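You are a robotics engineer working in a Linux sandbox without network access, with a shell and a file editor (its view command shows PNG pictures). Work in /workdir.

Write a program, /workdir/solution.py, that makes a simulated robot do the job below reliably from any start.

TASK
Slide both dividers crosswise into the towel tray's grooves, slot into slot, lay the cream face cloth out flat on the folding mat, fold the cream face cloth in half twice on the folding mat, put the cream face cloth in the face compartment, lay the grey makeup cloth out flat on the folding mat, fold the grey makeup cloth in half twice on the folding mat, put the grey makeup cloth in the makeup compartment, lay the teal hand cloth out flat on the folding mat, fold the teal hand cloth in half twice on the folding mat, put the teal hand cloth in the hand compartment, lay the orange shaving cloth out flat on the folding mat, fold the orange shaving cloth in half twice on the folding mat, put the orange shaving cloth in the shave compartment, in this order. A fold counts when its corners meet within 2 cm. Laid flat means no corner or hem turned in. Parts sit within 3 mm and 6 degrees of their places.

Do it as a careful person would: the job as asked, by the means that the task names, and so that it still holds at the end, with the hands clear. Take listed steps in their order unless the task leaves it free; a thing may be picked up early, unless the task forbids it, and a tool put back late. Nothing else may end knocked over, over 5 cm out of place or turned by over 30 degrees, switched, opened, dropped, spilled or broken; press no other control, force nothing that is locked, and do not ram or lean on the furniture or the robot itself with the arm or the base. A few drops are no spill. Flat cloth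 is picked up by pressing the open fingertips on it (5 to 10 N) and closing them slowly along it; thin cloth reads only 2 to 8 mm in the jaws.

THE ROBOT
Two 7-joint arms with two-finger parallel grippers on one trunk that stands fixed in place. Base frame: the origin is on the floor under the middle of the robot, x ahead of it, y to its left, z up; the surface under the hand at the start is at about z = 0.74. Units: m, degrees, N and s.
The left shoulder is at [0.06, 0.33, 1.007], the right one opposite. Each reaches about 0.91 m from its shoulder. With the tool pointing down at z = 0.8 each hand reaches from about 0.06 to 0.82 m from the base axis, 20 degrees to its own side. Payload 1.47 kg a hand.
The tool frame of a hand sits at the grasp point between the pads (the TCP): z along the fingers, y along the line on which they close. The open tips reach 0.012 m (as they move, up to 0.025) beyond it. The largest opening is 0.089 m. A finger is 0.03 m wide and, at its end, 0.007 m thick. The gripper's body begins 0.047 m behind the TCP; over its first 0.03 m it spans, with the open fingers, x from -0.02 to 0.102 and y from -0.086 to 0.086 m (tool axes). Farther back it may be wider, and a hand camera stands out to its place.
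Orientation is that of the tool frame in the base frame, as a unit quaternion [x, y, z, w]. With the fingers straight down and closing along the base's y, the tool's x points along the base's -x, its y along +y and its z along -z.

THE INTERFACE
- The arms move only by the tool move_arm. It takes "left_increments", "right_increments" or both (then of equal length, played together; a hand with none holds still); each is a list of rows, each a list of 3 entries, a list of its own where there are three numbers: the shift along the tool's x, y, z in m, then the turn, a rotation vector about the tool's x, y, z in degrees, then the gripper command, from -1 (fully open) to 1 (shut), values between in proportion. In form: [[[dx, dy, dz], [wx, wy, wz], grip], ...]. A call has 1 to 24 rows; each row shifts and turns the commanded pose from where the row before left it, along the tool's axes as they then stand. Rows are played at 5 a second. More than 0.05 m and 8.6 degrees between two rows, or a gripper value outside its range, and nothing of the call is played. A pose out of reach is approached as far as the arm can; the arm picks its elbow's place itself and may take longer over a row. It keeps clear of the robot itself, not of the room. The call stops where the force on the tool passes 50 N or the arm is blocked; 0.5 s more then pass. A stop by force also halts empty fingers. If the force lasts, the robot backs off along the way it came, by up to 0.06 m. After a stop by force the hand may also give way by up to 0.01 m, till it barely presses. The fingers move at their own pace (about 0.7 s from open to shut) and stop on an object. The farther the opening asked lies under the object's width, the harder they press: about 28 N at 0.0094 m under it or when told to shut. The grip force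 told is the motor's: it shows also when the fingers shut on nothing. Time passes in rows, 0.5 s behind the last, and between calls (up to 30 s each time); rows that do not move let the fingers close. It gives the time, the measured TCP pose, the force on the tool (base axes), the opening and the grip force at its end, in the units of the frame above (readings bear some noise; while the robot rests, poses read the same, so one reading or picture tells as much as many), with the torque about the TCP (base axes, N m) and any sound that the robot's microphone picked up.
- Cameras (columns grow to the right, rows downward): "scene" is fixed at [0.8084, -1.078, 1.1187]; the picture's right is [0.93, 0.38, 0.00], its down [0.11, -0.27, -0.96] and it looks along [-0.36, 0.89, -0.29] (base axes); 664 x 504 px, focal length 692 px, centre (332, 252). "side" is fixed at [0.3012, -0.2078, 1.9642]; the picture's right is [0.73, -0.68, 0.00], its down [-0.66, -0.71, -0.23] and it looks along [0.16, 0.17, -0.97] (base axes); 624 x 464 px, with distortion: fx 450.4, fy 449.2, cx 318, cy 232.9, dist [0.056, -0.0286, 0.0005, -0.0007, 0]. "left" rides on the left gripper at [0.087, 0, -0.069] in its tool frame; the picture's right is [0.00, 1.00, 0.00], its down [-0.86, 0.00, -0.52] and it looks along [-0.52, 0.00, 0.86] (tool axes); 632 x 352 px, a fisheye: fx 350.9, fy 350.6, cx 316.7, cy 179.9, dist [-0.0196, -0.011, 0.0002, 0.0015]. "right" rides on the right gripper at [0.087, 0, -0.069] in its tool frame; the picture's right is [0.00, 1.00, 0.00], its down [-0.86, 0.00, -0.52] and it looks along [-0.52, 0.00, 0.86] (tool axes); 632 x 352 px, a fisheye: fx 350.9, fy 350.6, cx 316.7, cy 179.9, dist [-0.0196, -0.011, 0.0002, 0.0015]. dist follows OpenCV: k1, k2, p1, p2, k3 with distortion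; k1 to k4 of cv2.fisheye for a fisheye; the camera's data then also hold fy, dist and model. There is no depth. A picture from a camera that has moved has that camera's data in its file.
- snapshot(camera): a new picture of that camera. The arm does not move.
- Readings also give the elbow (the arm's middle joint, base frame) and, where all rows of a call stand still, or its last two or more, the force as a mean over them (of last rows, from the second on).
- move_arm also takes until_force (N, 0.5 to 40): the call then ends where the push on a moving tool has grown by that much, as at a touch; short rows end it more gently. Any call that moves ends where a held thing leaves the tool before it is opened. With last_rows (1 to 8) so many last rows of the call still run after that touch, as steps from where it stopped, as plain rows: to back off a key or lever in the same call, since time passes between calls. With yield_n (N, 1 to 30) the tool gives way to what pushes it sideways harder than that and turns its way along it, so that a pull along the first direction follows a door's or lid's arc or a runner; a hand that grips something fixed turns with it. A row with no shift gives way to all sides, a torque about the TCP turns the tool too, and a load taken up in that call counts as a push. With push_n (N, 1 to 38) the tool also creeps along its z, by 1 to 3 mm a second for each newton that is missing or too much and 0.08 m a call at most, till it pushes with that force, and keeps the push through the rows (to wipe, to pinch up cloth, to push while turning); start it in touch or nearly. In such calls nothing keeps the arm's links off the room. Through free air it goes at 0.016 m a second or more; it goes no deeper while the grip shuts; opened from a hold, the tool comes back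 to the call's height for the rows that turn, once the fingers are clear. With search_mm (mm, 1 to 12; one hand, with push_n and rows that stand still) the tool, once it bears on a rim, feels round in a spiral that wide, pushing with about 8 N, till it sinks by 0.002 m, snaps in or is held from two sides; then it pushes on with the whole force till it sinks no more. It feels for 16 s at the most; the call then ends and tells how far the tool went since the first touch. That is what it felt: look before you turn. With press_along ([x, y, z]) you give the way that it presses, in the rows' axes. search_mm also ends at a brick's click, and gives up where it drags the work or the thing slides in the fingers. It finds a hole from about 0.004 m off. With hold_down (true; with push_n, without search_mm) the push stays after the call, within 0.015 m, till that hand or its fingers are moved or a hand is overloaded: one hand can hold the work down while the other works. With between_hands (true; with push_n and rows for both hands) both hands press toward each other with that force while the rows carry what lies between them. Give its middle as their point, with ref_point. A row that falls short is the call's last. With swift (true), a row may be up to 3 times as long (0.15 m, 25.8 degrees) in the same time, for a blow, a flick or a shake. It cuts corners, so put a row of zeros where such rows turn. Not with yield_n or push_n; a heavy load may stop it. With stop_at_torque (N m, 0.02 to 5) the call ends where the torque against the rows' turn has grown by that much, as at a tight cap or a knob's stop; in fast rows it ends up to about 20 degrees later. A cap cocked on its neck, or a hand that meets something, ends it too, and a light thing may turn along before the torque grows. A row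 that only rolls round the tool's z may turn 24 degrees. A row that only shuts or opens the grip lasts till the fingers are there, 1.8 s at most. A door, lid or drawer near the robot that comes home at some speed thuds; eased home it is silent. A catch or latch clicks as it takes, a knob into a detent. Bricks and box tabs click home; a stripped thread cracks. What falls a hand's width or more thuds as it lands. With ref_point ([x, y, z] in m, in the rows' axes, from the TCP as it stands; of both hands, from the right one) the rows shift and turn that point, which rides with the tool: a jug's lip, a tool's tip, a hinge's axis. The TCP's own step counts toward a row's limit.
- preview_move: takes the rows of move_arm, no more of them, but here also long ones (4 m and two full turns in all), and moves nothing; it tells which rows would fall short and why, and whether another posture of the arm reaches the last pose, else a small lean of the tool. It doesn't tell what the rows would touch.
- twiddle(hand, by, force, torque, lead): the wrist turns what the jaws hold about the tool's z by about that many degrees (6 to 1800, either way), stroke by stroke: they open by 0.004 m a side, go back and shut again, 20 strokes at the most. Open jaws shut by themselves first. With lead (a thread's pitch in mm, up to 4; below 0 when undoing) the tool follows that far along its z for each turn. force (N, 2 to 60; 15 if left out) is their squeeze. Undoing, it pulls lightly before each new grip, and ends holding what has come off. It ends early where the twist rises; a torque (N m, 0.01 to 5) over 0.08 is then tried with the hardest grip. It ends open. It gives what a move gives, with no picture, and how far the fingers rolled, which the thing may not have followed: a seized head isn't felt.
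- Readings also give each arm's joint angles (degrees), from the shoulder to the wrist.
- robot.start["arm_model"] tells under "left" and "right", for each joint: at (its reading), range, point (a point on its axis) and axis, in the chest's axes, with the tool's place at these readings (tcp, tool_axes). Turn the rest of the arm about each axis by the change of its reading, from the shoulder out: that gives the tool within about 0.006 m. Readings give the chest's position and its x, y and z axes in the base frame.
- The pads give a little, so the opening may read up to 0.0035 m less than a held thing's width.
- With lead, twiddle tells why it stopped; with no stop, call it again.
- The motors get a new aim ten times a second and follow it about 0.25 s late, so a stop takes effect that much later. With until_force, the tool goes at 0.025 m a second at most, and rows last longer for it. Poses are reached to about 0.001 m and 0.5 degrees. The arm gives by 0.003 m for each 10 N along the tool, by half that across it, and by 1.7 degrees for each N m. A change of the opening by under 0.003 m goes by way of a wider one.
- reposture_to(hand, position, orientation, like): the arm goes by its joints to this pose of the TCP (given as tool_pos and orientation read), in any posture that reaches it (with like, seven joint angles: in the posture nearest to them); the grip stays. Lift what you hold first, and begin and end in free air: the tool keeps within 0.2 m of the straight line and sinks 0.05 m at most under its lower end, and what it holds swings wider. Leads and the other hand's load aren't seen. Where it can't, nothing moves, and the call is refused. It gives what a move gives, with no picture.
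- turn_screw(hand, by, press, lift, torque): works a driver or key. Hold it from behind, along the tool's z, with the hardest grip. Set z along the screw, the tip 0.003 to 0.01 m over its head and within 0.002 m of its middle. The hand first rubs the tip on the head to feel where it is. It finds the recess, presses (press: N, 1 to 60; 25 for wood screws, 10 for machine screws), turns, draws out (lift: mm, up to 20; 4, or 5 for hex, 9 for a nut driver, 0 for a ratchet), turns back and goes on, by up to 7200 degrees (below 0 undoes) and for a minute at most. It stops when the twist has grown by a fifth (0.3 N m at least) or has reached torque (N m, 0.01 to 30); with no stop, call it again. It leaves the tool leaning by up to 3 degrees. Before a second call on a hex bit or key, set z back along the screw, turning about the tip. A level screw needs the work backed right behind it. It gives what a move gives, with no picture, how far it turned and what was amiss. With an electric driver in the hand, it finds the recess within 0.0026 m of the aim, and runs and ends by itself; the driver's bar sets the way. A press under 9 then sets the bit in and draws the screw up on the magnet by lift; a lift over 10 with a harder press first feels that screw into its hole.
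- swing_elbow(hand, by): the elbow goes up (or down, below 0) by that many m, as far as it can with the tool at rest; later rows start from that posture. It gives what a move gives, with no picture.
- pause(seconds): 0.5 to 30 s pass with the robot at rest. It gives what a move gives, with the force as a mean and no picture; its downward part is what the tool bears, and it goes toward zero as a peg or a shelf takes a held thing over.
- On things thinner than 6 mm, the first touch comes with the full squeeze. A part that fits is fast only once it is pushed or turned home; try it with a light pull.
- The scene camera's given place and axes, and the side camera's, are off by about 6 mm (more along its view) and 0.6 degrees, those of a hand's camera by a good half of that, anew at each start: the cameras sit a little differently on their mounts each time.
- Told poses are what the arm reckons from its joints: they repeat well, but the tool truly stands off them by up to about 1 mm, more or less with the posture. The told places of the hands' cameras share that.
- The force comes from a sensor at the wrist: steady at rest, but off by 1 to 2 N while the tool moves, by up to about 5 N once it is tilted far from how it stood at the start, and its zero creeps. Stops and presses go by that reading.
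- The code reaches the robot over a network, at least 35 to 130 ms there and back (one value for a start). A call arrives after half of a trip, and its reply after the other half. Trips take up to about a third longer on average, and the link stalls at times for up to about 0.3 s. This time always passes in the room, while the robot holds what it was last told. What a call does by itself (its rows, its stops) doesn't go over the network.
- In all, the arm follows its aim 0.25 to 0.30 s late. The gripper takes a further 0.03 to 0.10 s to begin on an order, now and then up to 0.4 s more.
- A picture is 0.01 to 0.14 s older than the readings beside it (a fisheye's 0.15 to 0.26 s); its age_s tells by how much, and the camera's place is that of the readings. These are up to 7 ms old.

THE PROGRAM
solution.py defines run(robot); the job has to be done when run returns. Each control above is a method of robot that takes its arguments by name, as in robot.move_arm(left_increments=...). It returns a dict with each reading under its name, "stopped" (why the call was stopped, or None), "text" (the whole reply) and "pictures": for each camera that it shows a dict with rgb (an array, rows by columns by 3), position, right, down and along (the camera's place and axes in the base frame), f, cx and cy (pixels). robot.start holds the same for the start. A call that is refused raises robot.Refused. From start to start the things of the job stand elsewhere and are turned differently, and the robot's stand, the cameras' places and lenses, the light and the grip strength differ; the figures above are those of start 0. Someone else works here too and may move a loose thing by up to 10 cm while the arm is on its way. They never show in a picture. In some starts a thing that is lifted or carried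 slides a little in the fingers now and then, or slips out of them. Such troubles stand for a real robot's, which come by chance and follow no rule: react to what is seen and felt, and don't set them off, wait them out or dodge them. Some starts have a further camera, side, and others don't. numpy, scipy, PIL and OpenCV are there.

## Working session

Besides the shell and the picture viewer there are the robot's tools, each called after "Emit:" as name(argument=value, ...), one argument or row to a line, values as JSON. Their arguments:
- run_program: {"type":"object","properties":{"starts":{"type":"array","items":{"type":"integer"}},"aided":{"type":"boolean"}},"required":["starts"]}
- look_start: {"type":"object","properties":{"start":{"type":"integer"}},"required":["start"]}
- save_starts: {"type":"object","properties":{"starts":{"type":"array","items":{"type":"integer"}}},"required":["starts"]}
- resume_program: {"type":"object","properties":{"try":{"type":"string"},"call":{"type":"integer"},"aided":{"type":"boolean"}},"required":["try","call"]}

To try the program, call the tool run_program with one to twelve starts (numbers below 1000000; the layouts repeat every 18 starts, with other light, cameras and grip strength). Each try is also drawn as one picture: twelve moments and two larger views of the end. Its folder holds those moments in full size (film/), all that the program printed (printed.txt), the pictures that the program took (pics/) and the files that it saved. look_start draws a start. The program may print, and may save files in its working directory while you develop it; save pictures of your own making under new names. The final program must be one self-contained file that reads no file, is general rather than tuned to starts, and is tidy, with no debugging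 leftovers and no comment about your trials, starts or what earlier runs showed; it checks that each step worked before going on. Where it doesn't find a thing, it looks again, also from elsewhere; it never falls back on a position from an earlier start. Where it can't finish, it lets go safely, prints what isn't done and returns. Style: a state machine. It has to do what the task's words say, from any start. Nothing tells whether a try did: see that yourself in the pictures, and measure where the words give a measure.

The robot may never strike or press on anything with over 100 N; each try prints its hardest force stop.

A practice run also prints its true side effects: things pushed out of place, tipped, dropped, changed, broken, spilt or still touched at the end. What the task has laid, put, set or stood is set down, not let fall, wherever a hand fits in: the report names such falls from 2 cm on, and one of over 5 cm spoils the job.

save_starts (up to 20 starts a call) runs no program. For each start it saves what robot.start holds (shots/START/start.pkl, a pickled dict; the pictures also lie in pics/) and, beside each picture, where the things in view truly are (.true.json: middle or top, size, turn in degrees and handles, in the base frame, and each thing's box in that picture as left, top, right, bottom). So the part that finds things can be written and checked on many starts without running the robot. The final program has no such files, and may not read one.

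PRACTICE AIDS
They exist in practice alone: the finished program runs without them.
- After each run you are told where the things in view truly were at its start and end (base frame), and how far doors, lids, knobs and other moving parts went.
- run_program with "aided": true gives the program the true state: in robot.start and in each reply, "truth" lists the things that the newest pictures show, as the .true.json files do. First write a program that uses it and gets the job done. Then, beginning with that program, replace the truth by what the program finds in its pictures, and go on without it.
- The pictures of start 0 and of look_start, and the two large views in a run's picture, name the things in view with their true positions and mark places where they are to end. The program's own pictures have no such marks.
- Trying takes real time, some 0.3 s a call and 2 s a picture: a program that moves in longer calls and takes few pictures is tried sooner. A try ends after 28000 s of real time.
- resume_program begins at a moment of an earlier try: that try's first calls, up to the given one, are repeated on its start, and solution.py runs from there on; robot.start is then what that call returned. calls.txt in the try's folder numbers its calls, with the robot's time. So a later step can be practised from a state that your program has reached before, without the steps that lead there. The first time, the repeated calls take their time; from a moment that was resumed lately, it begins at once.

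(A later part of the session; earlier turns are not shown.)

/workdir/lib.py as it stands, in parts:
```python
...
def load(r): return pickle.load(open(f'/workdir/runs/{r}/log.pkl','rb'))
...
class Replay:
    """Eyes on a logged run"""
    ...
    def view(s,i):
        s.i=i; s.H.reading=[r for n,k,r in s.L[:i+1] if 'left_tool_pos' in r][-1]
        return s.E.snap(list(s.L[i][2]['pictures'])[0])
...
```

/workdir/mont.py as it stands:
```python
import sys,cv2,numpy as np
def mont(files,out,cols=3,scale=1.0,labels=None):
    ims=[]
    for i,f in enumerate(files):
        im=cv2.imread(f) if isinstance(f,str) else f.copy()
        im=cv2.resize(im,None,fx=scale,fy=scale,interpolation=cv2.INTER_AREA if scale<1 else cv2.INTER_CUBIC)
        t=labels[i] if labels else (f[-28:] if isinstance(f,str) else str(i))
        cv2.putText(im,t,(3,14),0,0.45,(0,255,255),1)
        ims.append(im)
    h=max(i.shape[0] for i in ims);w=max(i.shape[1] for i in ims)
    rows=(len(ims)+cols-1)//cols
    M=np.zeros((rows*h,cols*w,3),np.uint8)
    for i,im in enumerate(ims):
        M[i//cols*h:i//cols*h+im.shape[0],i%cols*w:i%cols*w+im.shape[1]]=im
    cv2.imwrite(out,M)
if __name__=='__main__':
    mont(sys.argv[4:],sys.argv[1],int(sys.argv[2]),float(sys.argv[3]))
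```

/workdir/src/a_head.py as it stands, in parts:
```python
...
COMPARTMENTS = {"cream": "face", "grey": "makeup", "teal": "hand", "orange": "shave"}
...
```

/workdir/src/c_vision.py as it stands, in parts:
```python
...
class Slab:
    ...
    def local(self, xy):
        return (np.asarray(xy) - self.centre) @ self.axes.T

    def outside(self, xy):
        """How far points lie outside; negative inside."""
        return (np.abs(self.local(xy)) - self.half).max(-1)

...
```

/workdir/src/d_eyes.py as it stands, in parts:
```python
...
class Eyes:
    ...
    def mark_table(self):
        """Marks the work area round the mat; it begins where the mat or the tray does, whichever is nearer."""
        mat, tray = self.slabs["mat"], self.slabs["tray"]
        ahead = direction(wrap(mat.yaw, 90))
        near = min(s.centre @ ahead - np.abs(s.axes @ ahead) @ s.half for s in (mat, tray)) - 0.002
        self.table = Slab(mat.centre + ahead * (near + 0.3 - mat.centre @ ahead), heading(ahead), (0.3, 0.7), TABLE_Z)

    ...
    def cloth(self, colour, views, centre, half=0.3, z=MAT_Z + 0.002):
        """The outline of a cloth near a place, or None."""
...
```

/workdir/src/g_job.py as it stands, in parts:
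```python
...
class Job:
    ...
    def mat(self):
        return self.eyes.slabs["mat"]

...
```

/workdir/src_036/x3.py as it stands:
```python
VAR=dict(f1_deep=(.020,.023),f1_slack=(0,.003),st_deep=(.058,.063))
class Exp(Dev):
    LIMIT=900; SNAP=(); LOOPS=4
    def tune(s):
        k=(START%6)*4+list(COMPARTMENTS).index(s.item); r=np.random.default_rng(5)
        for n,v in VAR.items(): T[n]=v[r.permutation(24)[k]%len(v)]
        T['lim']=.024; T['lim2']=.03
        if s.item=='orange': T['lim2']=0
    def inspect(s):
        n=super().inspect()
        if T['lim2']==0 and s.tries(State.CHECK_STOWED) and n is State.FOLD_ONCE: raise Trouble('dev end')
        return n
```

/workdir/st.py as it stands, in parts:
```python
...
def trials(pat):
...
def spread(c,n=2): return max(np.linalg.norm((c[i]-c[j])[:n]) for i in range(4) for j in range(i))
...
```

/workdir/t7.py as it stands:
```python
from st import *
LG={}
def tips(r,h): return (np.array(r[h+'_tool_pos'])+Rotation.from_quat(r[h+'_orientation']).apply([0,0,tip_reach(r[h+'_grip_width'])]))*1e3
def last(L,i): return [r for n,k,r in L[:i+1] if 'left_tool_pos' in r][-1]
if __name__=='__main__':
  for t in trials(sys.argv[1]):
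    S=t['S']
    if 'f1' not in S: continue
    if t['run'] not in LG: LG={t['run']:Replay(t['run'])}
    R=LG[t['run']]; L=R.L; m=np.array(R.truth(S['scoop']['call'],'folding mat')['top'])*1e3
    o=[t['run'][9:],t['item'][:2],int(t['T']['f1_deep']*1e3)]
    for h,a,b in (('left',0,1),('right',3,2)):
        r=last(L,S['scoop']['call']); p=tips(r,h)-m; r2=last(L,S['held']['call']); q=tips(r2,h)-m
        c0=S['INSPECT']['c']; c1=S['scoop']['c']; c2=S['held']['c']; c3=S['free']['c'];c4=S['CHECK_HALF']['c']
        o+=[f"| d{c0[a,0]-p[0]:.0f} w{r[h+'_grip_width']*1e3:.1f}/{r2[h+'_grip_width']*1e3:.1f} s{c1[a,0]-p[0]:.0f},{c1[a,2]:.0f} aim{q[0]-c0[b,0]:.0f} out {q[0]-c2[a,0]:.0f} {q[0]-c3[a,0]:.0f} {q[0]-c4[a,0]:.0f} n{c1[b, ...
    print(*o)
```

```bash
cd /workdir && cat src/dev.py src/q.py src/x3.py src/x4.py; cat tr.sh seq.sh tx.sh; ls runs | tail -8; ./seq.sh 039 | sed 's/ NI//g; s/FO CH FA CQ STO CS/OK/g; s/CM FC DO OU INS/~/g'
```

```text
import time, os, pickle, re
START = int(re.findall(r'start(\d+)', os.getcwd())[-1]) if 'start' in os.getcwd() else 0
class Spy:
    def __init__(s, robot):
        s.r = robot; s.start = robot.start; s.Refused = robot.Refused; s.log = [('start', {}, robot.start)]; s.t0 = time.time()
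        s.f = open('trace.txt', 'w'); s.T = {}; s.note(robot.start); s.now = robot.start.get('time', 0)
        if 'arm_model' not in s.start:
            s.start = dict(s.start); s.start.update(robot.pause(seconds=0.5)); s.start['arm_model'] = pickle.load(open('/workdir/shots/0/start.pkl', 'rb'))['arm_model']
    def note(s, r):
        for t in r.get('truth') or []: s.T[t['name']] = t
    def truth(s, name):
        for k, t in s.T.items():
            if name in k: return t
    def say(s, *a):
        print(*a, file=s.f, flush=True)
    def __getattr__(s, name):
        def f(**kw):
            t = time.time()
            try: r = getattr(s.r, name)(**kw)
            except s.r.Refused as e:
                s.say('REFUSED', name, e); raise
            s.log.append((name, kw, r)); s.note(r); s.now = r.get('time', s.now)
            hs = [h for h in ('left', 'right') if h + '_increments' in kw or kw.get('hand') == h]
            ex = {k: v for k, v in r.items() if not k.startswith(('left_', 'right_', 'chest')) and k not in ('stopped', 'text', 'time', 'truth', 'pictures', 'taken') and 'joints allow' not in k}
            s.say(f"#{len(s.log)-1} {name[:4]} t={s.now} w={time.time()-t:.0f}", *[f"{k[:1] if 'incr' in k else k}={len(v) if 'incr' in k else v}" for k, v in kw.items() if k not in ('position','orientation','like')],
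                  *[f"{h[0].upper()}{r[h+'_tool_pos']} F{r[h+'_force']} w{r[h+'_grip_width']} g{r[h+'_finger_force']}".replace(', ', ',') for h in hs if h+'_tool_pos' in r], (r.get('stopped') or '')[:90], ex or '')
            return r
        return f
    def dump(s):
        pickle.dump(s.log, open('log.pkl', 'wb')); print('wall', round(time.time() - s.t0), 'began', time.strftime('%H:%M:%S', time.gmtime(s.t0)))
def save_eyes(E):
    pickle.dump(dict(white=E.white,mount=E.mount,slabs={k:(s.centre,s.yaw,s.half,s.z) for k,s in E.slabs.items()}),open('eyes.pkl','wb'))
np.set_printoptions(precision=4,suppress=True,linewidth=200,legacy='1.25')
import traceback
DATA=[]
class Dev(Job):
    SNAP=('held','scoop','free','f1','f2','laid'); LIMIT=900; LOOPS=4
    def true(s):
        S=s.robot
        t=S.truth(s.item) if s.todo else None
        if not t: return ''
        if s.item in DIVIDERS:
            tr=S.truth('face compartment'); return f"{((np.array(t['centre'])-tr['top']-[.0905,-.0855,.0225])*1e3).round(1)} yaw{t['yaw']} tilt{t['tilt']} trayyaw{tr['yaw']}"
        c=np.array(t['own_corners']); m=np.array(S.truth('folding mat')['top']); d=np.sort([distance(c[i],c[j]) for i in range(4) for j in range(i)])
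        return f"{((c-m)*1e3).round().astype(int).tolist()} open{t['lies_open']} top{round((t['top_z']-.743)*1e3)} d{(d*1e3).round().astype(int).tolist()}".replace(', ',',')
    def rec(s,tag,*a):
        t=s.robot.truth(s.item) if s.todo else None
        if t and 'own_corners' in t:
            DATA.append(dict(item=s.item,tag=tag,a=a,call=len(s.robot.log)-1,t=s.robot.now,c=np.array(t['own_corners'])-s.robot.truth('folding mat')['top'],top=t['top_z']-.743,open=t['lies_open'],T=dict(T),seen=None if s.corners is None else s.mat.local(s.corners),mid=t['centre'],comp=s.robot.truth(COMPARTMENTS[s.item]+' comp')['top']))
            pickle.dump(DATA,open('data.pkl','wb'))
    def note(s,*a):
        s.rec(*a)
        s.robot.say('   .',*[round(x,4) if isinstance(x,float) else x for x in a],'|',s.true() if a[0] not in ('rect','edge','box','inside','held','free','f1','f2','laid','hang','scoop','pinch') else '')
        if s.SNAP and a[0] in s.SNAP: s.robot.snapshot(camera='right' if a[0]!='hang' else 'scene')
    def tune(s): pass
    def step(s,state):
        S=s.robot; item=s.todo[0] if s.todo else ''
        if state is State.FIND_CLOTH and not s.tries(state): s.tune()
        if S.now>s.LIMIT or os.path.exists('/workdir/STOP'): raise Trouble('dev limit')
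        if item in COMPARTMENTS and max(s.tries(State.DRAW_OUT),s.tries(State.SPREAD)-3,s.tries(State.FOLD_ONCE)+2)>s.LOOPS and state is State.INSPECT: raise Trouble('dev loops')
        if item in DIVIDERS and s.tries(state)>8: raise Trouble('dev loops')
        n=super().step(state)
        keep=s.todo; s.todo=[item] if item else []; s.rec(state.name,n.name); S.say(f'@{len(S.log)-1} t={S.now:.0f}',item,state.name,'->',n.name,s.true()); s.todo=keep
        if state is State.SURVEY:
            save_eyes(s.eyes); t=S.truth('folding mat')
            if t and len(s.eyes.slabs)>1: S.say('   . cal',*[(((s.eyes.slabs[n].centre-t['top'][:2]-o)*1e3).round(1),round(s.eyes.slabs[n].yaw,2)) for n,o in (('mat',0),('tray',[.065,-.39]))])
        return n
def run(robot):
    cv2.setNumThreads(1)
    S = Spy(robot)
    try: Exp(S).run()
    except Exception: S.say(traceback.format_exc()); print('CRASH',traceback.format_exc()[-400:])
    finally: S.dump()
def restore(s,run):
    d=pickle.load(open(f'/workdir/runs/{run}/eyes.pkl','rb')); E=s.eyes; E.white,E.mount=d['white'],d['mount']; E.slabs={k:Slab(*v) for k,v in d['slabs'].items()}; E.mark_table()
    s.quarters={'face':np.array([-1,1]),'makeup':np.array([-1,-1]),'hand':np.array([1,1]),'shave':np.array([1,-1])}
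VAR=dict(st_lean=(18,28),st_deep=(.056,.060))
class Exp(Dev):
    LIMIT=1000; SNAP=(); LOOPS=5
    def tune(s):
        k=(START%6)*4+list(COMPARTMENTS).index(s.item); r=np.random.default_rng(5)
        for n,v in VAR.items(): T[n]=v[r.permutation(24)[k]%len(v)]
class Exp(Dev):
    LIMIT=500; SNAP=()
    def run(s):
        restore(s,f'024_start{START}'); s.todo=['short' if START==3109 else 'long']; state=State.RECOVER
        while state is not State.NEXT_ITEM: state=s.step(state)
#!/bin/sh
for d in /workdir/runs/$1*; do echo "== ${d##*/}"; grep -E "^@|^   \.|stopped|reach|REFUSED|Error" $d/trace.txt | grep -E "${2:-.}" | grep -v "as much as was asked" | sed 's/array//g; s/  */ /g; s/ trayyaw-90.0//' | cut -c1-${3:-230}; done
#!/bin/sh
for d in /workdir/runs/$1*; do echo "== ${d##*/}: $(grep -E '^@' $d/trace.txt | awk '{if($3!=p){printf " |%s", $3; p=$3}; n=split($4,a,"_"); s=substr(a[1],1,n>1?1:3) (n>1?substr(a[2],1,1):""); printf " %s%s", s, (s=="REC"||s=="RD")?$1:""}')"; grep -E "Error|REFUSED" $d/trace.txt | cut -c1-200; done
#!/bin/sh
# tx.sh RUNDIR from to
awk -v a=$2 -v b=$3 '/^[#@]/{n=substr($1,2)+0} n>=a&&n<=b' /workdir/runs/$1/trace.txt | grep -v " snap " | sed "s/array//g; s/  */ /g; s/{'stopped in.*//; s/ w=[0-9]*//; s/ g[0-9.]*//g" | cut -c1-${4:-330}
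038_start3140
038_start3141
039_start3142
039_start3143
039_start3144
039_start3145
039_start3146
039_start3147
== 039_start3142:  |short SUR TD ID SD |long TD ID SD |cream ~ SPR INS OK |grey ~ SPR REC@155 INS SPR REC@161 INS DO OU INS DO OU INS SPR INS FO CH UNF OU INS SPR INS FO CH FA CQ UNF OU INS SPR INS SPR INS DO OU INS SPR INS SPR INS DO OU INS SPR
== 039_start3143:  |short SUR TD ID SD |long TD ID RD@58 TD ID SD |cream ~ SPR INS SPR INS DO OU INS SPR INS OK |grey ~ SPR INS SLI INS SLI INS SPR INS OK |teal ~ DO REC@302 INS DO OU INS SPR INS SPR INS OK |orange ~ SPR INS OK |REVIEW ->
REFUSED reposture_to it found no way there; nothing moved
== 039_start3144:  |short SUR SUR TD ID SD |long TD ID SD |cream CM ~ SPR INS SLI INS OK |grey ~ SPR INS OK |teal ~ SPR INS SLI INS SLI INS FO CH FA CQ UNF OU INS DO OU INS SPR INS OK |orange ~ SPR INS OK |REVIEW ->
== 039_start3145:  |short SUR TD ID SD |long TD ID RD@58 TD ID RD@76 TD ID SD |cream CM ~ SPR INS OK |grey ~ SPR INS OK |teal ~ SPR INS OK |orange ~ SPR INS SLI INS FO CH FA CQ UNF OU INS SPR INS SPR INS FO CH UNF OU INS SPR INS SPR INS DO OU INS SPR INS OK |REVIEW ->
== 039_start3146:  |short SUR TD ID SD |long TD ID SD |cream ~ SPR INS OK FC DO FO OU INS DO OU INS SPR INS SPR INS OK |grey ~ SPR INS SLI INS OK |teal ~ SPR INS OK |orange ~ SPR INS SPR INS OK |REVIEW ->
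== 039_start3147:  |short SUR TD ID SD |long TD ID SD |cream CM ~ SPR INS OK |grey ~ SPR INS OK |teal ~ SPR INS OK |orange ~ SPR INS SLI INS FO CH FA CQ UNF OU INS SPR INS OK |REVIEW ->
```

```bash
cd /workdir && cat insp.py last.py lib.py; ./tr.sh 039_start3142 "grey" 200 | head -60
```

```text
from lib import *
import sys,re
# insp.py RUN [tags]: top views of the mat at each INSPECT
ims=[];labs=[]
tags=sys.argv[2] if len(sys.argv)>2 else 'INSPECT'
for d in sorted(glob.glob(f'/workdir/runs/{sys.argv[1]}*')):
    run=d.split('/')[-1]; R=None
    for l in open(d+'/trace.txt'):
        m=re.match(rf'@(\d+) t=\d+ (\w+) ({tags}) -> (\w+)',l)
        if m and (len(sys.argv)<4 or re.search(sys.argv[3],l)):
            R=R or Replay(run); i=int(m[1]); idx=[k for k in range(i+1) if R.L[k][0]=='snapshot'][-2:]
            g=Grid(R.E.slabs['mat'].centre,(.18,.2),MAT_Z+.002,.002)
            ims.append(show(composite([R.view(k) for k in idx],g))[::-1,::-1].copy()); labs.append(f'{run[-2:]} {i} {m[2][:2]} {m[4][:4]}')
mont(ims,'v/a.png',7,1.0,labs)
import sys,glob,cv2,numpy as np
# last.py RUNDIR n [cols] [scale]: the last n pictures
fs=sorted(glob.glob(f'/workdir/runs/{sys.argv[1]}*/pics/*.png'),key=lambda f:int(f.split('/')[-1].split('_')[0]))[-int(sys.argv[2]):]
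c=int(sys.argv[3]) if len(sys.argv)>3 else 2; s=float(sys.argv[4]) if len(sys.argv)>4 else .7
ims=[cv2.resize(cv2.imread(f),(int(632*s),int(352*s)),interpolation=cv2.INTER_AREA) for f in fs]
ims+=[0*ims[0]]*(-len(ims)%c)
cv2.imwrite('/workdir/v/a.png',np.vstack([np.hstack(ims[i:i+c]) for i in range(0,len(ims),c)]))
import glob,pickle,json
exec(''.join(open(f).read() for f in sorted(glob.glob('/workdir/src/[a-z]_*.py'))))
from mont import mont
def truth(s):
    T={}
    for f in glob.glob(f'/workdir/shots/{s%18}/pics/*.true.json'):
        for t in json.load(open(f))['things']: T[t['name']]=t
    return T
def load(r): return pickle.load(open(f'/workdir/runs/{r}/log.pkl','rb'))
def u8(a): return np.nan_to_num(a).clip(0,255).astype(np.uint8)[...,::-1].copy()
np.set_printoptions(precision=3,suppress=True,linewidth=200)
class Replay:
    """Eyes on a logged run"""
    def __init__(s,run):
        s.L=load(run); s.start=s.L[0][2]; s.H=Hands(s); s.E=Eyes(s,s.H)
        try: d=pickle.load(open(f'/workdir/runs/{run}/eyes.pkl','rb')); s.E.white,s.E.mount=d['white'],d['mount']; s.E.slabs={k:Slab(*v) for k,v in d['slabs'].items()}
        except FileNotFoundError: pass
    def snapshot(s,camera): return s.L[s.i][2]
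    def view(s,i):
        s.i=i; s.H.reading=[r for n,k,r in s.L[:i+1] if 'left_tool_pos' in r][-1]
        return s.E.snap(list(s.L[i][2]['pictures'])[0])
    def truth(s,i,name):
        for n,k,r in s.L[i::-1]:
            for t in r.get('truth') or []:
                if name in t['name']: return t
def show(rgb): return u8(rgb*170)
PAL=np.array([[200,200,200],[90,60,40],[40,120,160],[170,240,250],[140,120,120],[130,140,20],[20,90,230],[20,70,90],[0,0,120],[255,0,255],[0,255,0]],np.uint8)
def lab(rgb):
    o=np.zeros(rgb.shape,np.uint8)
    for i,n in enumerate(TONES): o[shows(rgb,n)]=PAL[i]
    return o
def cache(*tags,f='cache.pkl'):
    out=[]
    for o in pickle.load(open('/workdir/'+f,'rb')):
        if o['tag'] in tags:
            vs=[]
            for d in o['views']: v=View.__new__(View); v.__dict__=d; vs.append(v)
            out.append(dict(o,views=vs))
    return out
== 039_start3142
@135 t=267 grey CLEAR_MAT -> FIND_CLOTH [[346,321,0],[307,408,-1],[294,476,4],[163,310,5]] open0.36 top54 d[69,95,164,174,183,211]
@137 t=270 grey FIND_CLOTH -> DRAW_OUT [[346,321,0],[307,408,-1],[294,476,4],[163,310,5]] open0.36 top54 d[69,95,164,174,183,211]
@142 t=285 grey DRAW_OUT -> OPEN_UP [[48,31,3],[-100,-73,12],[54,33,3],[1,268,32]] open0.47 top35 d[6,181,187,243,243,356]
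@149 t=302 grey OPEN_UP -> INSPECT [[-28,-47,14],[138,-191,3],[-52,-22,10],[126,152,18]] open0.53 top23 d[35,220,249,252,254,344]
@152 t=305 grey INSPECT -> SPREAD [[-28,-47,14],[138,-191,3],[-52,-22,10],[126,152,18]] open0.53 top23 d[35,220,249,252,254,344]
@154 t=311 grey SPREAD -> RECOVER [[-12,-41,7],[139,-191,2],[-43,-17,9],[111,151,27]] open0.51 top28 d[39,213,229,229,252,344]
@155 t=314 grey RECOVER -> INSPECT [[-20,-57,9],[143,-184,3],[-49,-21,10],[114,152,26]] open0.53 top28 d[46,207,238,249,252,338]
@158 t=316 grey INSPECT -> SPREAD [[-20,-57,9],[143,-184,3],[-49,-21,10],[114,152,26]] open0.53 top28 d[46,207,238,249,252,338]
@160 t=323 grey SPREAD -> RECOVER [[-7,-50,13],[144,-184,3],[-40,-21,4],[91,151,27]] open0.5 top27 d[45,202,217,224,246,340]
@161 t=325 grey RECOVER -> INSPECT [[-21,-56,9],[144,-184,3],[-52,-25,6],[93,151,28]] open0.52 top28 d[44,209,229,237,252,340]
@164 t=328 grey INSPECT -> DRAW_OUT [[-21,-56,9],[144,-184,3],[-52,-25,6],[93,151,28]] open0.52 top28 d[44,209,229,237,252,340]
@170 t=344 grey DRAW_OUT -> OPEN_UP [[1,-159,27],[-6,44,3],[3,-197,41],[1,1,3]] open0.29 top51 d[41,44,162,202,205,244]
@173 t=348 grey OPEN_UP -> INSPECT [[13,-166,15],[-6,44,3],[-2,-204,16],[1,1,3]] open0.32 top39 d[41,44,168,205,211,248]
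@176 t=351 grey INSPECT -> DRAW_OUT [[13,-166,15],[-6,44,3],[-2,-204,16],[1,1,3]] open0.32 top39 d[41,44,168,205,211,248]
@182 t=368 grey DRAW_OUT -> OPEN_UP [[64,45,3],[-11,273,26],[14,27,3],[-80,-56,25]] open0.39 top40 d[53,127,177,241,248,336]
@189 t=386 grey OPEN_UP -> INSPECT [[-50,-33,4],[117,146,19],[-58,-31,15],[141,-174,4]] open0.49 top27 d[14,237,245,245,249,321]
@192 t=389 grey INSPECT -> SPREAD [[-50,-33,4],[117,146,19],[-58,-31,15],[141,-174,4]] open0.49 top27 d[14,237,245,245,249,321]
@197 t=405 grey SPREAD -> INSPECT [[-122,-138,7],[-131,120,3],[128,126,6],[136,-126,7]] open0.99 top14 d[252,258,258,259,363,364]
@200 t=408 grey INSPECT -> FOLD_ONCE [[-122,-138,7],[-131,120,3],[128,126,6],[136,-126,7]] open0.99 top14 d[252,258,258,259,363,364]
@205 t=425 grey FOLD_ONCE -> CHECK_HALF [[-121,-139,7],[-130,120,3],[-129,128,13],[-138,-128,15]] open0.52 top17 d[13,22,248,256,259,267]
@208 t=427 grey CHECK_HALF -> UNFOLD [[-121,-139,7],[-130,120,3],[-129,128,13],[-138,-128,15]] open0.52 top17 d[13,22,248,256,259,267]
@214 t=443 grey UNFOLD -> OPEN_UP [[-6,-86,3],[40,35,3],[17,263,19],[-13,84,2]] open0.5 top41 d[72,129,170,182,230,350]
@221 t=460 grey OPEN_UP -> INSPECT [[74,-185,4],[-73,26,4],[106,171,14],[-33,-28,17]] open0.55 top26 d[68,190,231,243,257,358]
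@224 t=462 grey INSPECT -> SPREAD [[74,-185,4],[-73,26,4],[106,171,14],[-33,-28,17]] open0.55 top26 d[68,190,231,243,257,358]
@229 t=478 grey SPREAD -> INSPECT [[128,-126,12],[126,130,17],[-127,134,4],[-126,-124,11]] open0.99 top17 d[253,254,256,258,358,364]
@232 t=482 grey INSPECT -> FOLD_ONCE [[128,-126,12],[126,130,17],[-127,134,4],[-126,-124,11]] open0.99 top17 d[253,254,256,258,358,364]
@237 t=499 grey FOLD_ONCE -> CHECK_HALF [[-138,-114,14],[-127,144,9],[-127,134,4],[-129,-123,8]] open0.51 top16 d[11,14,248,257,258,267]
@240 t=500 grey CHECK_HALF -> FOLD_AGAIN [[-138,-114,14],[-127,144,9],[-127,134,4],[-129,-123,8]] open0.51 top16 d[11,14,248,257,258,267]
@248 t=525 grey FOLD_AGAIN -> CHECK_QUARTER [[-138,133,13],[-126,145,8],[-127,134,3],[-131,125,20]] open0.27 top29 d[12,13,15,18,20,24]
@251 t=528 grey CHECK_QUARTER -> UNFOLD [[-138,133,13],[-126,145,8],[-127,134,3],[-131,125,20]] open0.27 top29 d[12,13,15,18,20,24]
@257 t=543 grey UNFOLD -> OPEN_UP [[15,268,12],[-28,69,3],[-28,59,6],[9,261,27]] open0.33 top45 d[10,18,197,204,206,213]
@260 t=548 grey OPEN_UP -> INSPECT [[-3,287,0],[-28,69,3],[-28,59,6],[-6,280,6]] open0.36 top30 d[10,10,212,219,222,229]
@266 t=554 grey INSPECT -> SPREAD [[-3,287,0],[-28,69,3],[-28,59,6],[-6,280,6]] open0.36 top30 d[10,10,212,219,222,229]
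@271 t=570 grey SPREAD -> INSPECT [[21,131,3],[79,-108,3],[-8,-121,9],[11,131,19]] open0.48 top30 d[19,88,246,249,253,254]
@274 t=572 grey INSPECT -> SPREAD [[21,131,3],[79,-108,3],[-8,-121,9],[11,131,19]] open0.48 top30 d[19,88,246,249,253,254]
@279 t=588 grey SPREAD -> INSPECT [[167,119,28],[-64,30,7],[108,-130,3],[176,107,15]] open0.6 top35 d[20,235,247,248,252,257]
@282 t=590 grey INSPECT -> DRAW_OUT [[167,119,28],[-64,30,7],[108,-130,3],[176,107,15]] open0.6 top35 d[20,235,247,248,252,257]
@291 t=609 grey DRAW_OUT -> OPEN_UP [[-4,259,49],[-91,34,5],[-7,64,19],[6,266,38]] open0.38 top60 d[16,90,197,203,245,254]
@294 t=615 grey OPEN_UP -> INSPECT [[22,272,37],[-96,55,5],[-8,66,20],[32,275,27]] open0.43 top56 d[14,90,209,213,249,255]
@297 t=617 grey INSPECT -> SPREAD [[22,272,38],[-96,55,5],[-8,66,20],[32,275,27]] open0.43 top56 d[15,90,209,213,249,255]
@302 t=633 grey SPREAD -> INSPECT [[114,106,11],[-44,-82,6],[59,-104,3],[112,109,5]] open0.48 top36 d[7,105,217,220,246,247]
@305 t=635 grey INSPECT -> SPREAD [[114,106,11],[-44,-82,6],[59,-104,3],[112,109,5]] open0.48 top36 d[7,105,217,220,246,247]
@310 t=650 grey SPREAD -> INSPECT [[115,128,4],[-23,-69,6],[97,-113,3],[85,127,8]] open0.46 top40 d[30,128,224,240,241,242]
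@313 t=652 grey INSPECT -> DRAW_OUT [[115,128,4],[-23,-69,6],[97,-113,3],[85,127,8]] open0.46 top40 d[30,128,224,240,241,242]
@319 t=668 grey DRAW_OUT -> OPEN_UP [[-13,43,19],[-1,-185,41],[-47,45,19],[56,159,34]] open0.52 top41 d[34,136,154,229,236,349]
@326 t=685 grey OPEN_UP -> INSPECT [[-23,55,12],[102,-154,14],[70,86,16],[126,195,3]] open0.45 top35 d[98,123,205,242,244,350]
@332 t=692 grey INSPECT -> SPREAD [[-23,55,12],[102,-154,14],[70,86,16],[126,195,3]] open0.45 top35 d[98,123,205,242,244,350]
@337 t=708 grey SPREAD -> INSPECT [[122,130,17],[165,-112,6],[-76,-143,4],[-125,108,13]] open0.95 top33 d[243,246,248,256,337,364]
```

```bash
cd /workdir && cat > t22.py <<'E'
import pickle,sys,numpy as np
log=pickle.load(open(f'runs/{sys.argv[1]}/log.pkl','rb')); name=sys.argv[2]
prev=None;m=None
for i,(n,kw,r) in enumerate(log):
    for t in r.get('truth') or []:
        if 'folding mat' in t['name']: m=np.array(t['top'])
    for t in r.get('truth') or []:
        if name in t['name'] and 'own_corners' in t:
            c=np.array(t['own_corners'])
            if prev is None or np.abs(c-prev).max()>.008:
                print(i,n,r.get('time'),((c-m)*1e3).round().astype(int).tolist()); prev=c
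E
python t22.py 039_start3142 teal
```

```text
0 start 0.0 [[279, 231, 15], [335, 142, 0], [134, 109, 4], [353, 51, 3]]
202 move_arm 415.2 [[280, 232, 15], [335, 142, 0], [122, 107, 2], [351, 51, 3]]
288 move_arm 601.4 [[280, 232, 16], [335, 142, 0], [130, 96, 1], [341, 45, 3]]
289 move_arm 604.1 [[91, -11, 53], [-11, -5, 176], [23, 2, 355], [33, -7, 151]]
290 move_arm 605.5 [[45, -118, 45], [-29, -195, 173], [-3, -156, 357], [27, -172, 154]]
291 move_arm 609.0 [[67, -41, 19], [-3, 57, 24], [-5, 218, 9], [45, 40, 16]]
294 move_arm 614.7 [[70, -43, 16], [-4, 60, 25], [18, 281, 24], [44, 39, 15]]
298 move_arm 619.8 [[67, -41, 19], [-1, 60, 21], [20, 283, 5], [44, 39, 11]]
299 move_arm 622.7 [[73, -44, 3], [1, 61, 22], [31, 284, 4], [45, 40, 10]]
300 move_arm 627.1 [[72, -45, 3], [2, 41, 39], [15, 270, 11], [47, 28, 16]]
301 move_arm 630.4 [[72, -45, 3], [15, 44, 19], [15, 269, 14], [49, 29, 13]]
308 move_arm 644.2 [[72, -45, 3], [10, 44, 32], [13, 270, 12], [49, 29, 16]]
309 move_arm 647.4 [[72, -45, 3], [14, 44, 19], [14, 269, 14], [50, 29, 13]]
318 move_arm 665.0 [[72, -46, 3], [5, 44, 39], [15, 272, 10], [49, 29, 15]]
319 move_arm 668.5 [[72, -46, 3], [12, 42, 19], [8, 270, 2], [50, 28, 13]]
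324 move_arm 679.6 [[-223, 98, 32], [-191, 80, 262], [-242, 85, 129], [-161, 230, -2]]
325 move_arm 682.9 [[-141, 90, 11], [91, 77, 12], [-55, 79, 8], [-148, 223, 0]]
326 move_arm 685.3 [[-113, 82, 5], [120, 78, 14], [-26, 76, 8], [-143, 226, 0]]
335 move_arm 701.8 [[-113, 82, 5], [102, 52, 6], [-28, 76, 8], [-143, 226, 0]]
```

```bash
cd /workdir && python - <<'E'
import pickle
log=pickle.load(open('runs/039_start3147/log.pkl','rb'))
for n,k,r in log[::-1]:
    ts=[t for t in r.get('truth') or [] if 'cloth' in t['name'] or 'divider' in t['name']]
    if len(ts)>=5:
        for t in ts: print(t)
        break
E
ls runs/039_start3147; cat runs/039_start3147/printed.txt | tail -5; cat st.py t21.py
```

```text
{'name': 'short tray divider', 'centre': [0.538, -0.296, 0.767], 'size': [0.334, 0.005, 0.045], 'yaw': -90.0, 'tilt': 0, 'foot_top_z': [0.745, 0.79]}
{'name': 'long tray divider', 'centre': [0.537, -0.296, 0.767], 'size': [0.354, 0.005, 0.045], 'yaw': 0.0, 'tilt': 0, 'foot_top_z': [0.745, 0.79]}
{'name': 'cream face cloth', 'centre': [0.453, -0.219, 0.757], 'corners': [[0.529, -0.171, 0.752], [0.401, -0.146, 0.758], [0.38, -0.275, 0.755], [0.506, -0.29, 0.757]], 'top_z': 0.786, 'own_corners': [[0.4, -0.158, 0.763], [0.401, -0.146, 0.758], [0.41, -0.145, 0.753], [0.403, -0.151, 0.748]], 'lies_open': 0.27}
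{'name': 'grey makeup cloth', 'centre': [0.45, -0.388, 0.758], 'corners': [[0.515, -0.33, 0.77], [0.389, -0.318, 0.758], [0.39, -0.449, 0.764], [0.512, -0.451, 0.757]], 'top_z': 0.78, 'own_corners': [[0.392, -0.324, 0.753], [0.389, -0.318, 0.758], [0.399, -0.327, 0.77], [0.394, -0.329, 0.748]], 'lies_open': 0.26}
{'name': 'teal hand cloth', 'centre': [0.626, -0.215, 0.757], 'corners': [[0.689, -0.158, 0.779], [0.571, -0.144, 0.759], [0.563, -0.281, 0.759], [0.688, -0.28, 0.755]], 'top_z': 0.784, 'own_corners': [[0.57, -0.159, 0.766], [0.571, -0.144, 0.759], [0.571, -0.147, 0.753], [0.566, -0.156, 0.748]], 'lies_open': 0.27}
{'name': 'orange shaving cloth', 'centre': [0.625, -0.388, 0.757], 'corners': [[0.693, -0.447, 0.756], [0.689, -0.329, 0.75], [0.563, -0.324, 0.761], [0.565, -0.457, 0.758]], 'top_z': 0.784, 'own_corners': [[0.566, -0.323, 0.752], [0.563, -0.334, 0.748], [0.564, -0.334, 0.766], [0.563, -0.324, 0.761]], 'lies_open': 0.25}
calls.txt
data.pkl
eyes.pkl
film
film.png
log.pkl
pics
printed.txt
solution.py
trace.txt
Done: the dividers sit and the four cloths are stowed.
wall 1472 began 00:35:09
from lib import *
import sys
def trials(pat):
    out=[]
    for d in sorted(glob.glob(f'/workdir/runs/{pat}*/data.pkl')):
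        D=pickle.load(open(d,'rb')); cur=None
        for e in D:
            if e['tag']=='INSPECT' and e['a'][0]=='FOLD_ONCE':
                c=e['c']; idx=[int((c[:,:2]@s).argmax()) for s in ((1,1),(-1,1),(-1,-1),(1,-1))]
                cur=dict(run=d.split('/')[-2],item=e['item'],idx=idx,T=e['T'],S={}); out.append(cur); st='flat'
            elif e['tag'] in('INSPECT','FIND_CLOTH','RECOVER'):
                if cur is not None and cur['item']==e['item']: cur['end']=e['tag']
                cur=None
            if cur is not None:
                tag=e['tag']
                while tag in cur['S']: tag+='+'
                cur['S'][tag]=dict(e,c=e['c'][cur['idx']]*1e3)
    return out
def spread(c,n=2): return max(np.linalg.norm((c[i]-c[j])[:n]) for i in range(4) for j in range(i))
def f(v): return '('+','.join(f'{x:.0f}' for x in v)+')'
def rel(c): return ''.join(f(np.r_[(c[i]-c[1])[:2]]) for i in (0,3,2))+f'={spread(c):.0f}/{spread(c,3):.0f}'
if __name__=='__main__':
    tr=trials(sys.argv[1]); keys=[k for k in tr[0]['T'] if len({t['T'][k] for t in tr})>1]; vals={k:sorted({t['T'][k] for t in tr}) for k in keys}; print(vals)
    for t in tr:
        S=t['S']; o=[t['run'][9:],t['item'][:2],''.join(str(vals[k].index(t['T'][k])) for k in keys)]
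        if 'CHECK_HALF' in S: c=S['CHECK_HALF']['c']; o+=['1:'+f(c[0]-c[1])+f(c[3]-c[2])]
        for n in sys.argv[2:] or ('FOLD_AGAIN','laid','STOW'):
            if n in S: o+=[n[:1]+':'+rel(S[n]['c'])+f"h{S[n]['top']*1e3:.0f}"]
        print(*o,t.get('end',''))
from t7 import *
for pat in sys.argv[1:]:
  for t in trials(pat):
    S=t['S']
    if 'STOW' not in S or 'laid' not in S: continue
    if t['run'] not in LG: LG={t['run']:Replay(t['run'])}
    R=LG[t['run']]; L=R.L; m=np.array(R.truth(S['scoop']['call'],'folding mat')['top'])*1e3
    sc=[k for k in S if k.startswith('scoop')][-1]; he=[k for k in S if k.startswith('held')][-1]; o=[1,0,3,2]
    rs=[last(L,S[k]['call']) for k in (sc,'hang',he)]; P=[tips(r,'right')-m for r in rs]
    c0=S['f2']['c'][o]; c4=S['STOW']['c'][o]; d=(c4-c4[0])-(c0-c0[0])
    print(t['run'][9:],t['item'][:2],t['T'].get('st_lean',0),f"d{P[0][0]-c0[0,0]:.0f}",'w',*[round(r['right_grip_width']*1e3,1) for r in rs],'F',rs[0]['right_force'][0],'L1',*[f((S[k]['c'][1]-p)[[0,2]]) for k,p in zip((sc,'hang',he),P)],'L2',f((S[he]['c'][0]-P[2])[[0,2]]),'end',f(c4[:1,0]-P[2][0]),f(d[1:,0]))
```

```bash
cd /workdir && cat > t23.py <<'E'
from lib import *
import re,sys
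for d in sorted(glob.glob('/workdir/runs/03[689]*')):
    run=d.split('/')[-1]
    try: R=Replay(run)
    except Exception as e: continue
    R.E.mark_table()
    out=[]
    for l in open(d+'/trace.txt'):
        m=re.match(r'@(\d+) t=\d+ (cream) (CLEAR_MAT) -> (\w+)',l)
        if m:
            i=int(m[1]); idx=[k for k in range(i+1) if R.L[k][0]=='snapshot'][-2:]; vs=[R.view(k) for k in idx]; mat=R.E.slabs['mat']
            o=[]
            for c in COMPARTMENTS:
                cl=R.E.cloth(c,vs,mat.centre)
                if cl: p=cl.points[mat.outside(cl.points).argmin()]; o.append(f"{c[:2]} {mat.outside(p)*1e3:.0f}@{(mat.local(p)*1e3).round().astype(int).tolist()}".replace(', ',','))
            out.append(' '.join(o))
    print(run[-4:],' => '.join(out))
E
python t23.py
```

```text
3130 cr 45@[-91,229] te -1@[148,73] or 8@[157,-94]
3131 cr 44@[-43,229] te -23@[126,91] or 11@[160,-82] => cr 43@[-43,228] te 1@[150,65] or 12@[161,-83]
3132 cr 33@[-57,218] te -29@[121,66] or 7@[157,-93] => cr 34@[-60,219] te 6@[155,49] or 8@[158,-93]
3133 cr 65@[-65,250] te 12@[161,66] or 40@[190,-84]
3134 cr 48@[-35,233] te -9@[141,71] or 8@[157,-93]
3135 cr 62@[-44,246] te -3@[147,87] or 7@[156,-93]
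3136 cr 34@[-54,219] te -20@[130,62] or 6@[156,-93] => cr 34@[-53,219] te -1@[149,78] or 7@[156,-93]
3137 cr 52@[-49,236] te -20@[129,63] or 7@[157,-92] => cr 52@[-48,236] te -2@[147,69] or 8@[158,-91]
3138 te 14@[163,106] or 38@[188,-93]
3139 te -20@[129,63] or 8@[158,-91] => te -1@[149,71] or 7@[156,-92]
3140 cr 29@[-66,214] te 14@[164,93] or 8@[157,-94]
3141 cr 50@[-58,234] te 6@[155,88] or 7@[156,-92]
3142 te -11@[139,105] or 8@[157,-79]
3143 cr 29@[-105,213] te -1@[148,89] or 8@[157,-93]
3144 cr 44@[-43,229] gr 73@[222,257] te -20@[129,63] or 8@[158,-92] => cr 43@[-44,228] gr 73@[222,257] te 0@[150,87] or 7@[157,-93]
3145 cr 27@[-57,212] te -21@[129,65] or 8@[158,-95] => cr 27@[-44,211] te -0@[149,70] or 9@[159,-90]
3146 cr 59@[-29,244] te -10@[140,54] or 8@[157,-91]
3147 te -20@[129,63] or 8@[157,-93] => te 1@[150,67] or 7@[157,-94]
```

```bash
cd /workdir && python t21.py 039 | cut -c1-200; python st.py 039 f2 STOW | cut -c1-160
```

```text
3142 cr 28 d49 w 16.3 15.5 14.4 F -1.3 L1 (-34,-5) (-31,-1) (-36,8) L2 (-24,31) end (-55) (5,11,6)
3143 cr 28 d60 w 15.6 14.7 13.6 F -1.5 L1 (-39,-6) (-37,8) (-42,15) L2 (-20,31) end (-68) (0,7,4)
3143 gr 28 d46 w 14.7 13.6 12.1 F -0.8 L1 (-35,-5) (-29,-24) (-39,-16) L2 (-20,30) end (-51) (-1,7,4)
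3143 te 18 d47 w 15.6 14.3 12.3 F -2.5 L1 (-27,6) (-14,2) (-18,8) L2 (-17,14) end (-46) (-5,-1,-7)
3143 or 18 d49 w 16.7 15.6 14.3 F -1.8 L1 (-31,-5) (-18,-15) (-29,-8) L2 (-32,17) end (-57) (4,14,8)
3144 cr 18 d55 w 13.7 12.5 12.1 F -2.0 L1 (-34,-4) (-31,1) (-38,9) L2 (-21,27) end (-59) (-1,10,9)
3144 gr 28 d54 w 16.4 15.2 14.8 F -1.3 L1 (-31,-6) (-24,-3) (-28,9) L2 (-21,20) end (-66) (6,14,7)
3144 te 28 d54 w 16.4 15.6 15.6 F -2.7 L1 (-36,-5) (-28,-3) (-33,15) L2 (-23,27) end (-67) (5,12,10)
3144 or 28 d46 w 13.7 12.9 12.1 F -3.1 L1 (-27,-7) (-22,5) (-26,9) L2 (-16,28) end (-56) (6,9,10)
3145 cr 28 d47 w 16.0 14.4 12.7 F -3.1 L1 (-38,-4) (-36,-3) (-43,-5) L2 (-24,20) end (-52) (4,7,5)
3145 gr 18 d51 w 14.8 13.6 13.2 F -2.1 L1 (-34,-5) (-33,-13) (-40,-5) L2 (-30,19) end (-53) (1,9,2)
3145 te 28 d46 w 14.0 12.7 12.5 F -4.9 L1 (-35,-5) (-34,4) (-26,20) L2 (-20,24) end (-50) (-1,2,5)
3145 or 28 d54 w 16.4 15.3 14.8 F -2.6 L1 (-30,-5) (-27,0) (-25,12) L2 (-24,25) end (-71) (2,13,10)
3146 cr 28 d51 w 15.7 14.4 14.0 F -3.0 L1 (-35,-5) (-91,-89) (13,-23) L2 (-37,18) end (13) (-69,-69,-74)
3146 cr 28 d48 w 16.7 15.7 15.1 F -2.4 L1 (-28,-3) (-22,-3) (-24,7) L2 (-22,24) end (-67) (5,11,9)
3146 gr 28 d53 w 16.4 15.1 14.8 F -2.5 L1 (-40,-4) (-35,1) (-35,9) L2 (-28,24) end (-58) (5,14,9)
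3146 te 18 d47 w 14.0 13.1 12.8 F -3.7 L1 (-30,-5) (-29,-12) (-37,-8) L2 (-28,9) end (-51) (0,2,-1)
3146 or 18 d47 w 14.8 13.7 12.8 F -2.7 L1 (-26,4) (-11,-2) (-19,7) L2 (-15,13) end (-48) (4,10,4)
3147 cr 18 d53 w 14.0 11.9 11.5 F -2.0 L1 (-41,-5) (-39,10) (-40,-5) L2 (-22,20) end (-37) (-2,-1,-3)
3147 gr 18 d48 w 15.1 14.0 13.7 F -1.5 L1 (-37,-6) (-37,-4) (-39,-2) L2 (-33,9) end (-52) (-1,5,4)
3147 te 18 d50 w 16.9 15.8 15.5 F -1.4 L1 (-36,-4) (-29,-1) (-32,8) L2 (-29,17) end (-58) (7,13,11)
3147 or 18 d50 w 15.1 13.7 13.3 F -2.7 L1 (-38,-4) (-37,-6) (-41,-1) L2 (-12,28) end (-60) (0,5,4)
{'st_lean': [18, 28], 'st_deep': [0.056, 0.06]}
3142 cr 11 1:(-1,7,6)(-8,9,6) f:(-1,7)(-8,4)(-4,-4)=11/20h41 S:(4,9)(3,11)(2,-1)=12/17h43 
3142 gr 00 1:(1,8,10)(-17,11,8) INSPECT
3142 gr 00 1:(0,10,5)(-9,9,6) f:(1,11)(-11,-1)(-4,-9)=21/24h29 INSPECT
3143 cr 11 1:(3,10,12)(-6,10,11) f:(2,11)(-3,3)(1,-3)=14/21h40 S:(2,17)(4,11)(5,2)=17/20h38 
3143 gr 10 1:(1,11,5)(-12,12,9) f:(1,11)(-7,7)(-1,-2)=13/21h34 S:(0,12)(0,14)(3,2)=14/18h36 
3143 te 00 1:(-5,5,7)(-5,7,7) f:(-5,6)(-10,3)(-9,-7)=14/22h33 S:(-10,7)(-11,5)(-16,-12)=20/27h32 
3143 or 01 1:(0,7,9)(-9,10,11) f:(0,8)(-10,5)(-4,-5)=14/21h35 S:(4,12)(4,13)(4,0)=14/18h37 
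3144 cr 00 1:(8,9,4)(-4,9,6) f:(8,9)(1,2)(3,-1)=12/17h41 S:(7,14)(11,12)(12,4)=16/21h40 
3144 gr 11 1:(0,11,6)(-10,12,4) f:(1,11)(-7,1)(1,-2)=13/18h41 S:(7,14)(7,7)(8,-1)=16/20h44 
3144 te 11 1:(8,10,7)(-2,9,9) f:(9,14)(-1,2)(1,-6)=22/26h41 INSPECT
3144 te 11 1:(2,9,11)(-9,11,7) f:(2,10)(-6,3)(-2,-3)=14/18h39 S:(7,14)(6,10)(8,-1)=16/20h42 
3144 or 10 1:(2,8,10)(-3,9,10) f:(2,8)(-6,4)(-5,-3)=13/23h40 S:(8,13)(3,12)(5,2)=15/20h44 
3145 cr 10 1:(3,7,5)(-5,8,8) f:(3,5)(-7,8)(-5,-2)=11/20h41 S:(7,8)(0,14)(0,1)=14/17h41 
3145 gr 00 1:(7,9,3)(-12,12,8) f:(7,10)(-3,8)(5,0)=12/21h41 S:(8,12)(6,15)(7,4)=16/20h44 
3145 te 10 1:(9,8,9)(-6,8,9) f:(8,8)(-3,7)(0,1)=11/19h36 S:(7,10)(-1,11)(5,3)=12/18h37 
3145 or 11 1:(-11,3,13)(2,5,11) f:(-12,5)(-14,4)(-21,-12)=24/33h35 INSPECT
3145 or 11 1:(-19,5,6)(-4,10,11) INSPECT
3145 or 11 1:(0,7,12)(-8,6,5) f:(1,9)(-12,5)(-6,-4)=15/18h39 S:(3,13)(1,13)(4,0)=13/17h40 
3146 cr 11 1:(-2,8,6)(-8,13,7) f:(-3,9)(-8,-2)(-3,-4)=13/19h41 S:(-72,99)(-77,89)(-77,81)=122/122h61 FIND_CLOTH
3146 cr 11 1:(-1,9,11)(-4,12,11) f:(-1,8)(-7,3)(-6,-4)=13/25h41 S:(4,12)(4,9)(3,-3)=15/21h40 
3146 gr 11 1:(1,10,6)(-7,7,5) f:(1,11)(-3,7)(-1,-3)=14/19h41 S:(6,13)(11,13)(8,0)=17/22h42 
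3146 te 00 1:(1,10,9)(-11,12,5) f:(1,11)(-7,3)(-1,-3)=14/19h38 S:(1,16)(-5,13)(-2,3)=16/20h38 
3146 or 00 1:(-2,8,5)(-8,10,5) f:(0,8)(-8,4)(-3,-5)=13/19h33 S:(4,11)(2,10)(1,-3)=14/21h33 
3147 cr 00 1:(8,9,5)(-5,9,6) f:(9,11)(-1,6)(0,-2)=16/20h40 S:(7,6)(-2,5)(-3,-7)=16/19h43 
3147 gr 01 1:(-1,7,10)(-17,11,12) f:(-1,7)(-10,7)(1,0)=13/24h33 S:(-2,5)(-5,11)(5,2)=13/23h37 
3147 te 01 1:(-1,8,9)(-6,9,7) f:(-2,6)(-8,7)(-7,-5)=12/20h39 S:(5,9)(5,12)(4,-3)=15/19h41 
3147 or 00 1:(4,9,12)(4,7,9) f:(2,10)(0,7)(-8,-3)=16/24h37 INSPECT
3147 or 00 1:(2,6,6)(-6,7,4) f:(3,8)(-5,4)(-3,-4)=13/23h40 S:(3,11)(0,10)(1,0)=11/18h41 
```

```bash
cd /workdir && cat > t24.py <<'E'
from st import *
rows=[]
for pat in sys.argv[1:]:
  for t in trials(pat):
    S=t['S']; o=[1,0,3,2]
    if 'tray' in S and S['tray']['a'][1]: rows.append(('T',S['tray']['a'][1]*1e3,spread(S['tray']['c']),spread(S['tray']['c'][[0,0,2,3]])))
    if 'packet' in S: rows.append(('P',S['packet']['a'][1]*1e3,spread(S['packet']['c']),spread(S['STOW']['c']) if 'STOW' in S else -1))
for k in 'TP':
    print(k,' '.join(f'{a:.0f}:{b:.0f}/{c:.0f}' for kk,a,b,c in sorted(rows,key=lambda r:r[1]) if kk==k))
E
python t24.py 036 038 039
```

```text
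T 8:51/9 9:12/10 9:11/11 9:12/12 11:16/11 11:15/11 11:14/14 11:16/16 11:12/12 11:14/13 11:14/12 11:12/12 12:14/13 12:12/12 12:18/14 12:14/14 12:13/13 12:16/14 13:13/13 13:13/13 13:14/13 13:14/14 13:14/14 13:15/15 13:13/13 13:15/15 14:13/13 14:21/15 14:16/16 14:18/16 14:15/15 14:15/15 14:17/17 14:16/13 14:15/15 14:17/15 15:15/15 15:19/15 15:16/16 15:15/15 15:15/15 15:16/16 16:16/15 16:17/13 16:28/17 16:16/11 16:16/16 17:14/12 17:26/18 17:22/13 17:16/16 17:16/15 17:20/20 18:17/17 21:18/18 24:23/23
P 9:10/18 10:11/14 11:12/14 11:14/18 11:11/16 11:10/13 12:11/14 12:12/15 12:12/16 12:11/-1 12:12/13 12:11/21 12:13/15 12:13/-1 13:12/14 13:12/22 13:11/26 13:12/19 13:12/12 14:13/16 14:12/16 14:11/14 14:11/18 14:14/20 14:12/15 14:13/16 14:13/12 14:12/51 15:12/15 15:12/15 15:15/15 15:11/14 15:12/16 15:13/13 15:15/13 15:14/17 15:11/12 15:11/12 15:14/16 15:16/-1 15:12/15 15:13/13 15:13/15 15:13/14 15:13/14 15:17/17 16:15/17 16:13/122 16:14/28 17:15/23 17:14/17 17:14/16 17:13/15 17:15/16 17:13/16 17:13/11 18:16/16 18:15/12 19:14/14 19:16/16 19:24/-1 20:16/-1 22:21/-1 23:22/-1 25:21/-1
```

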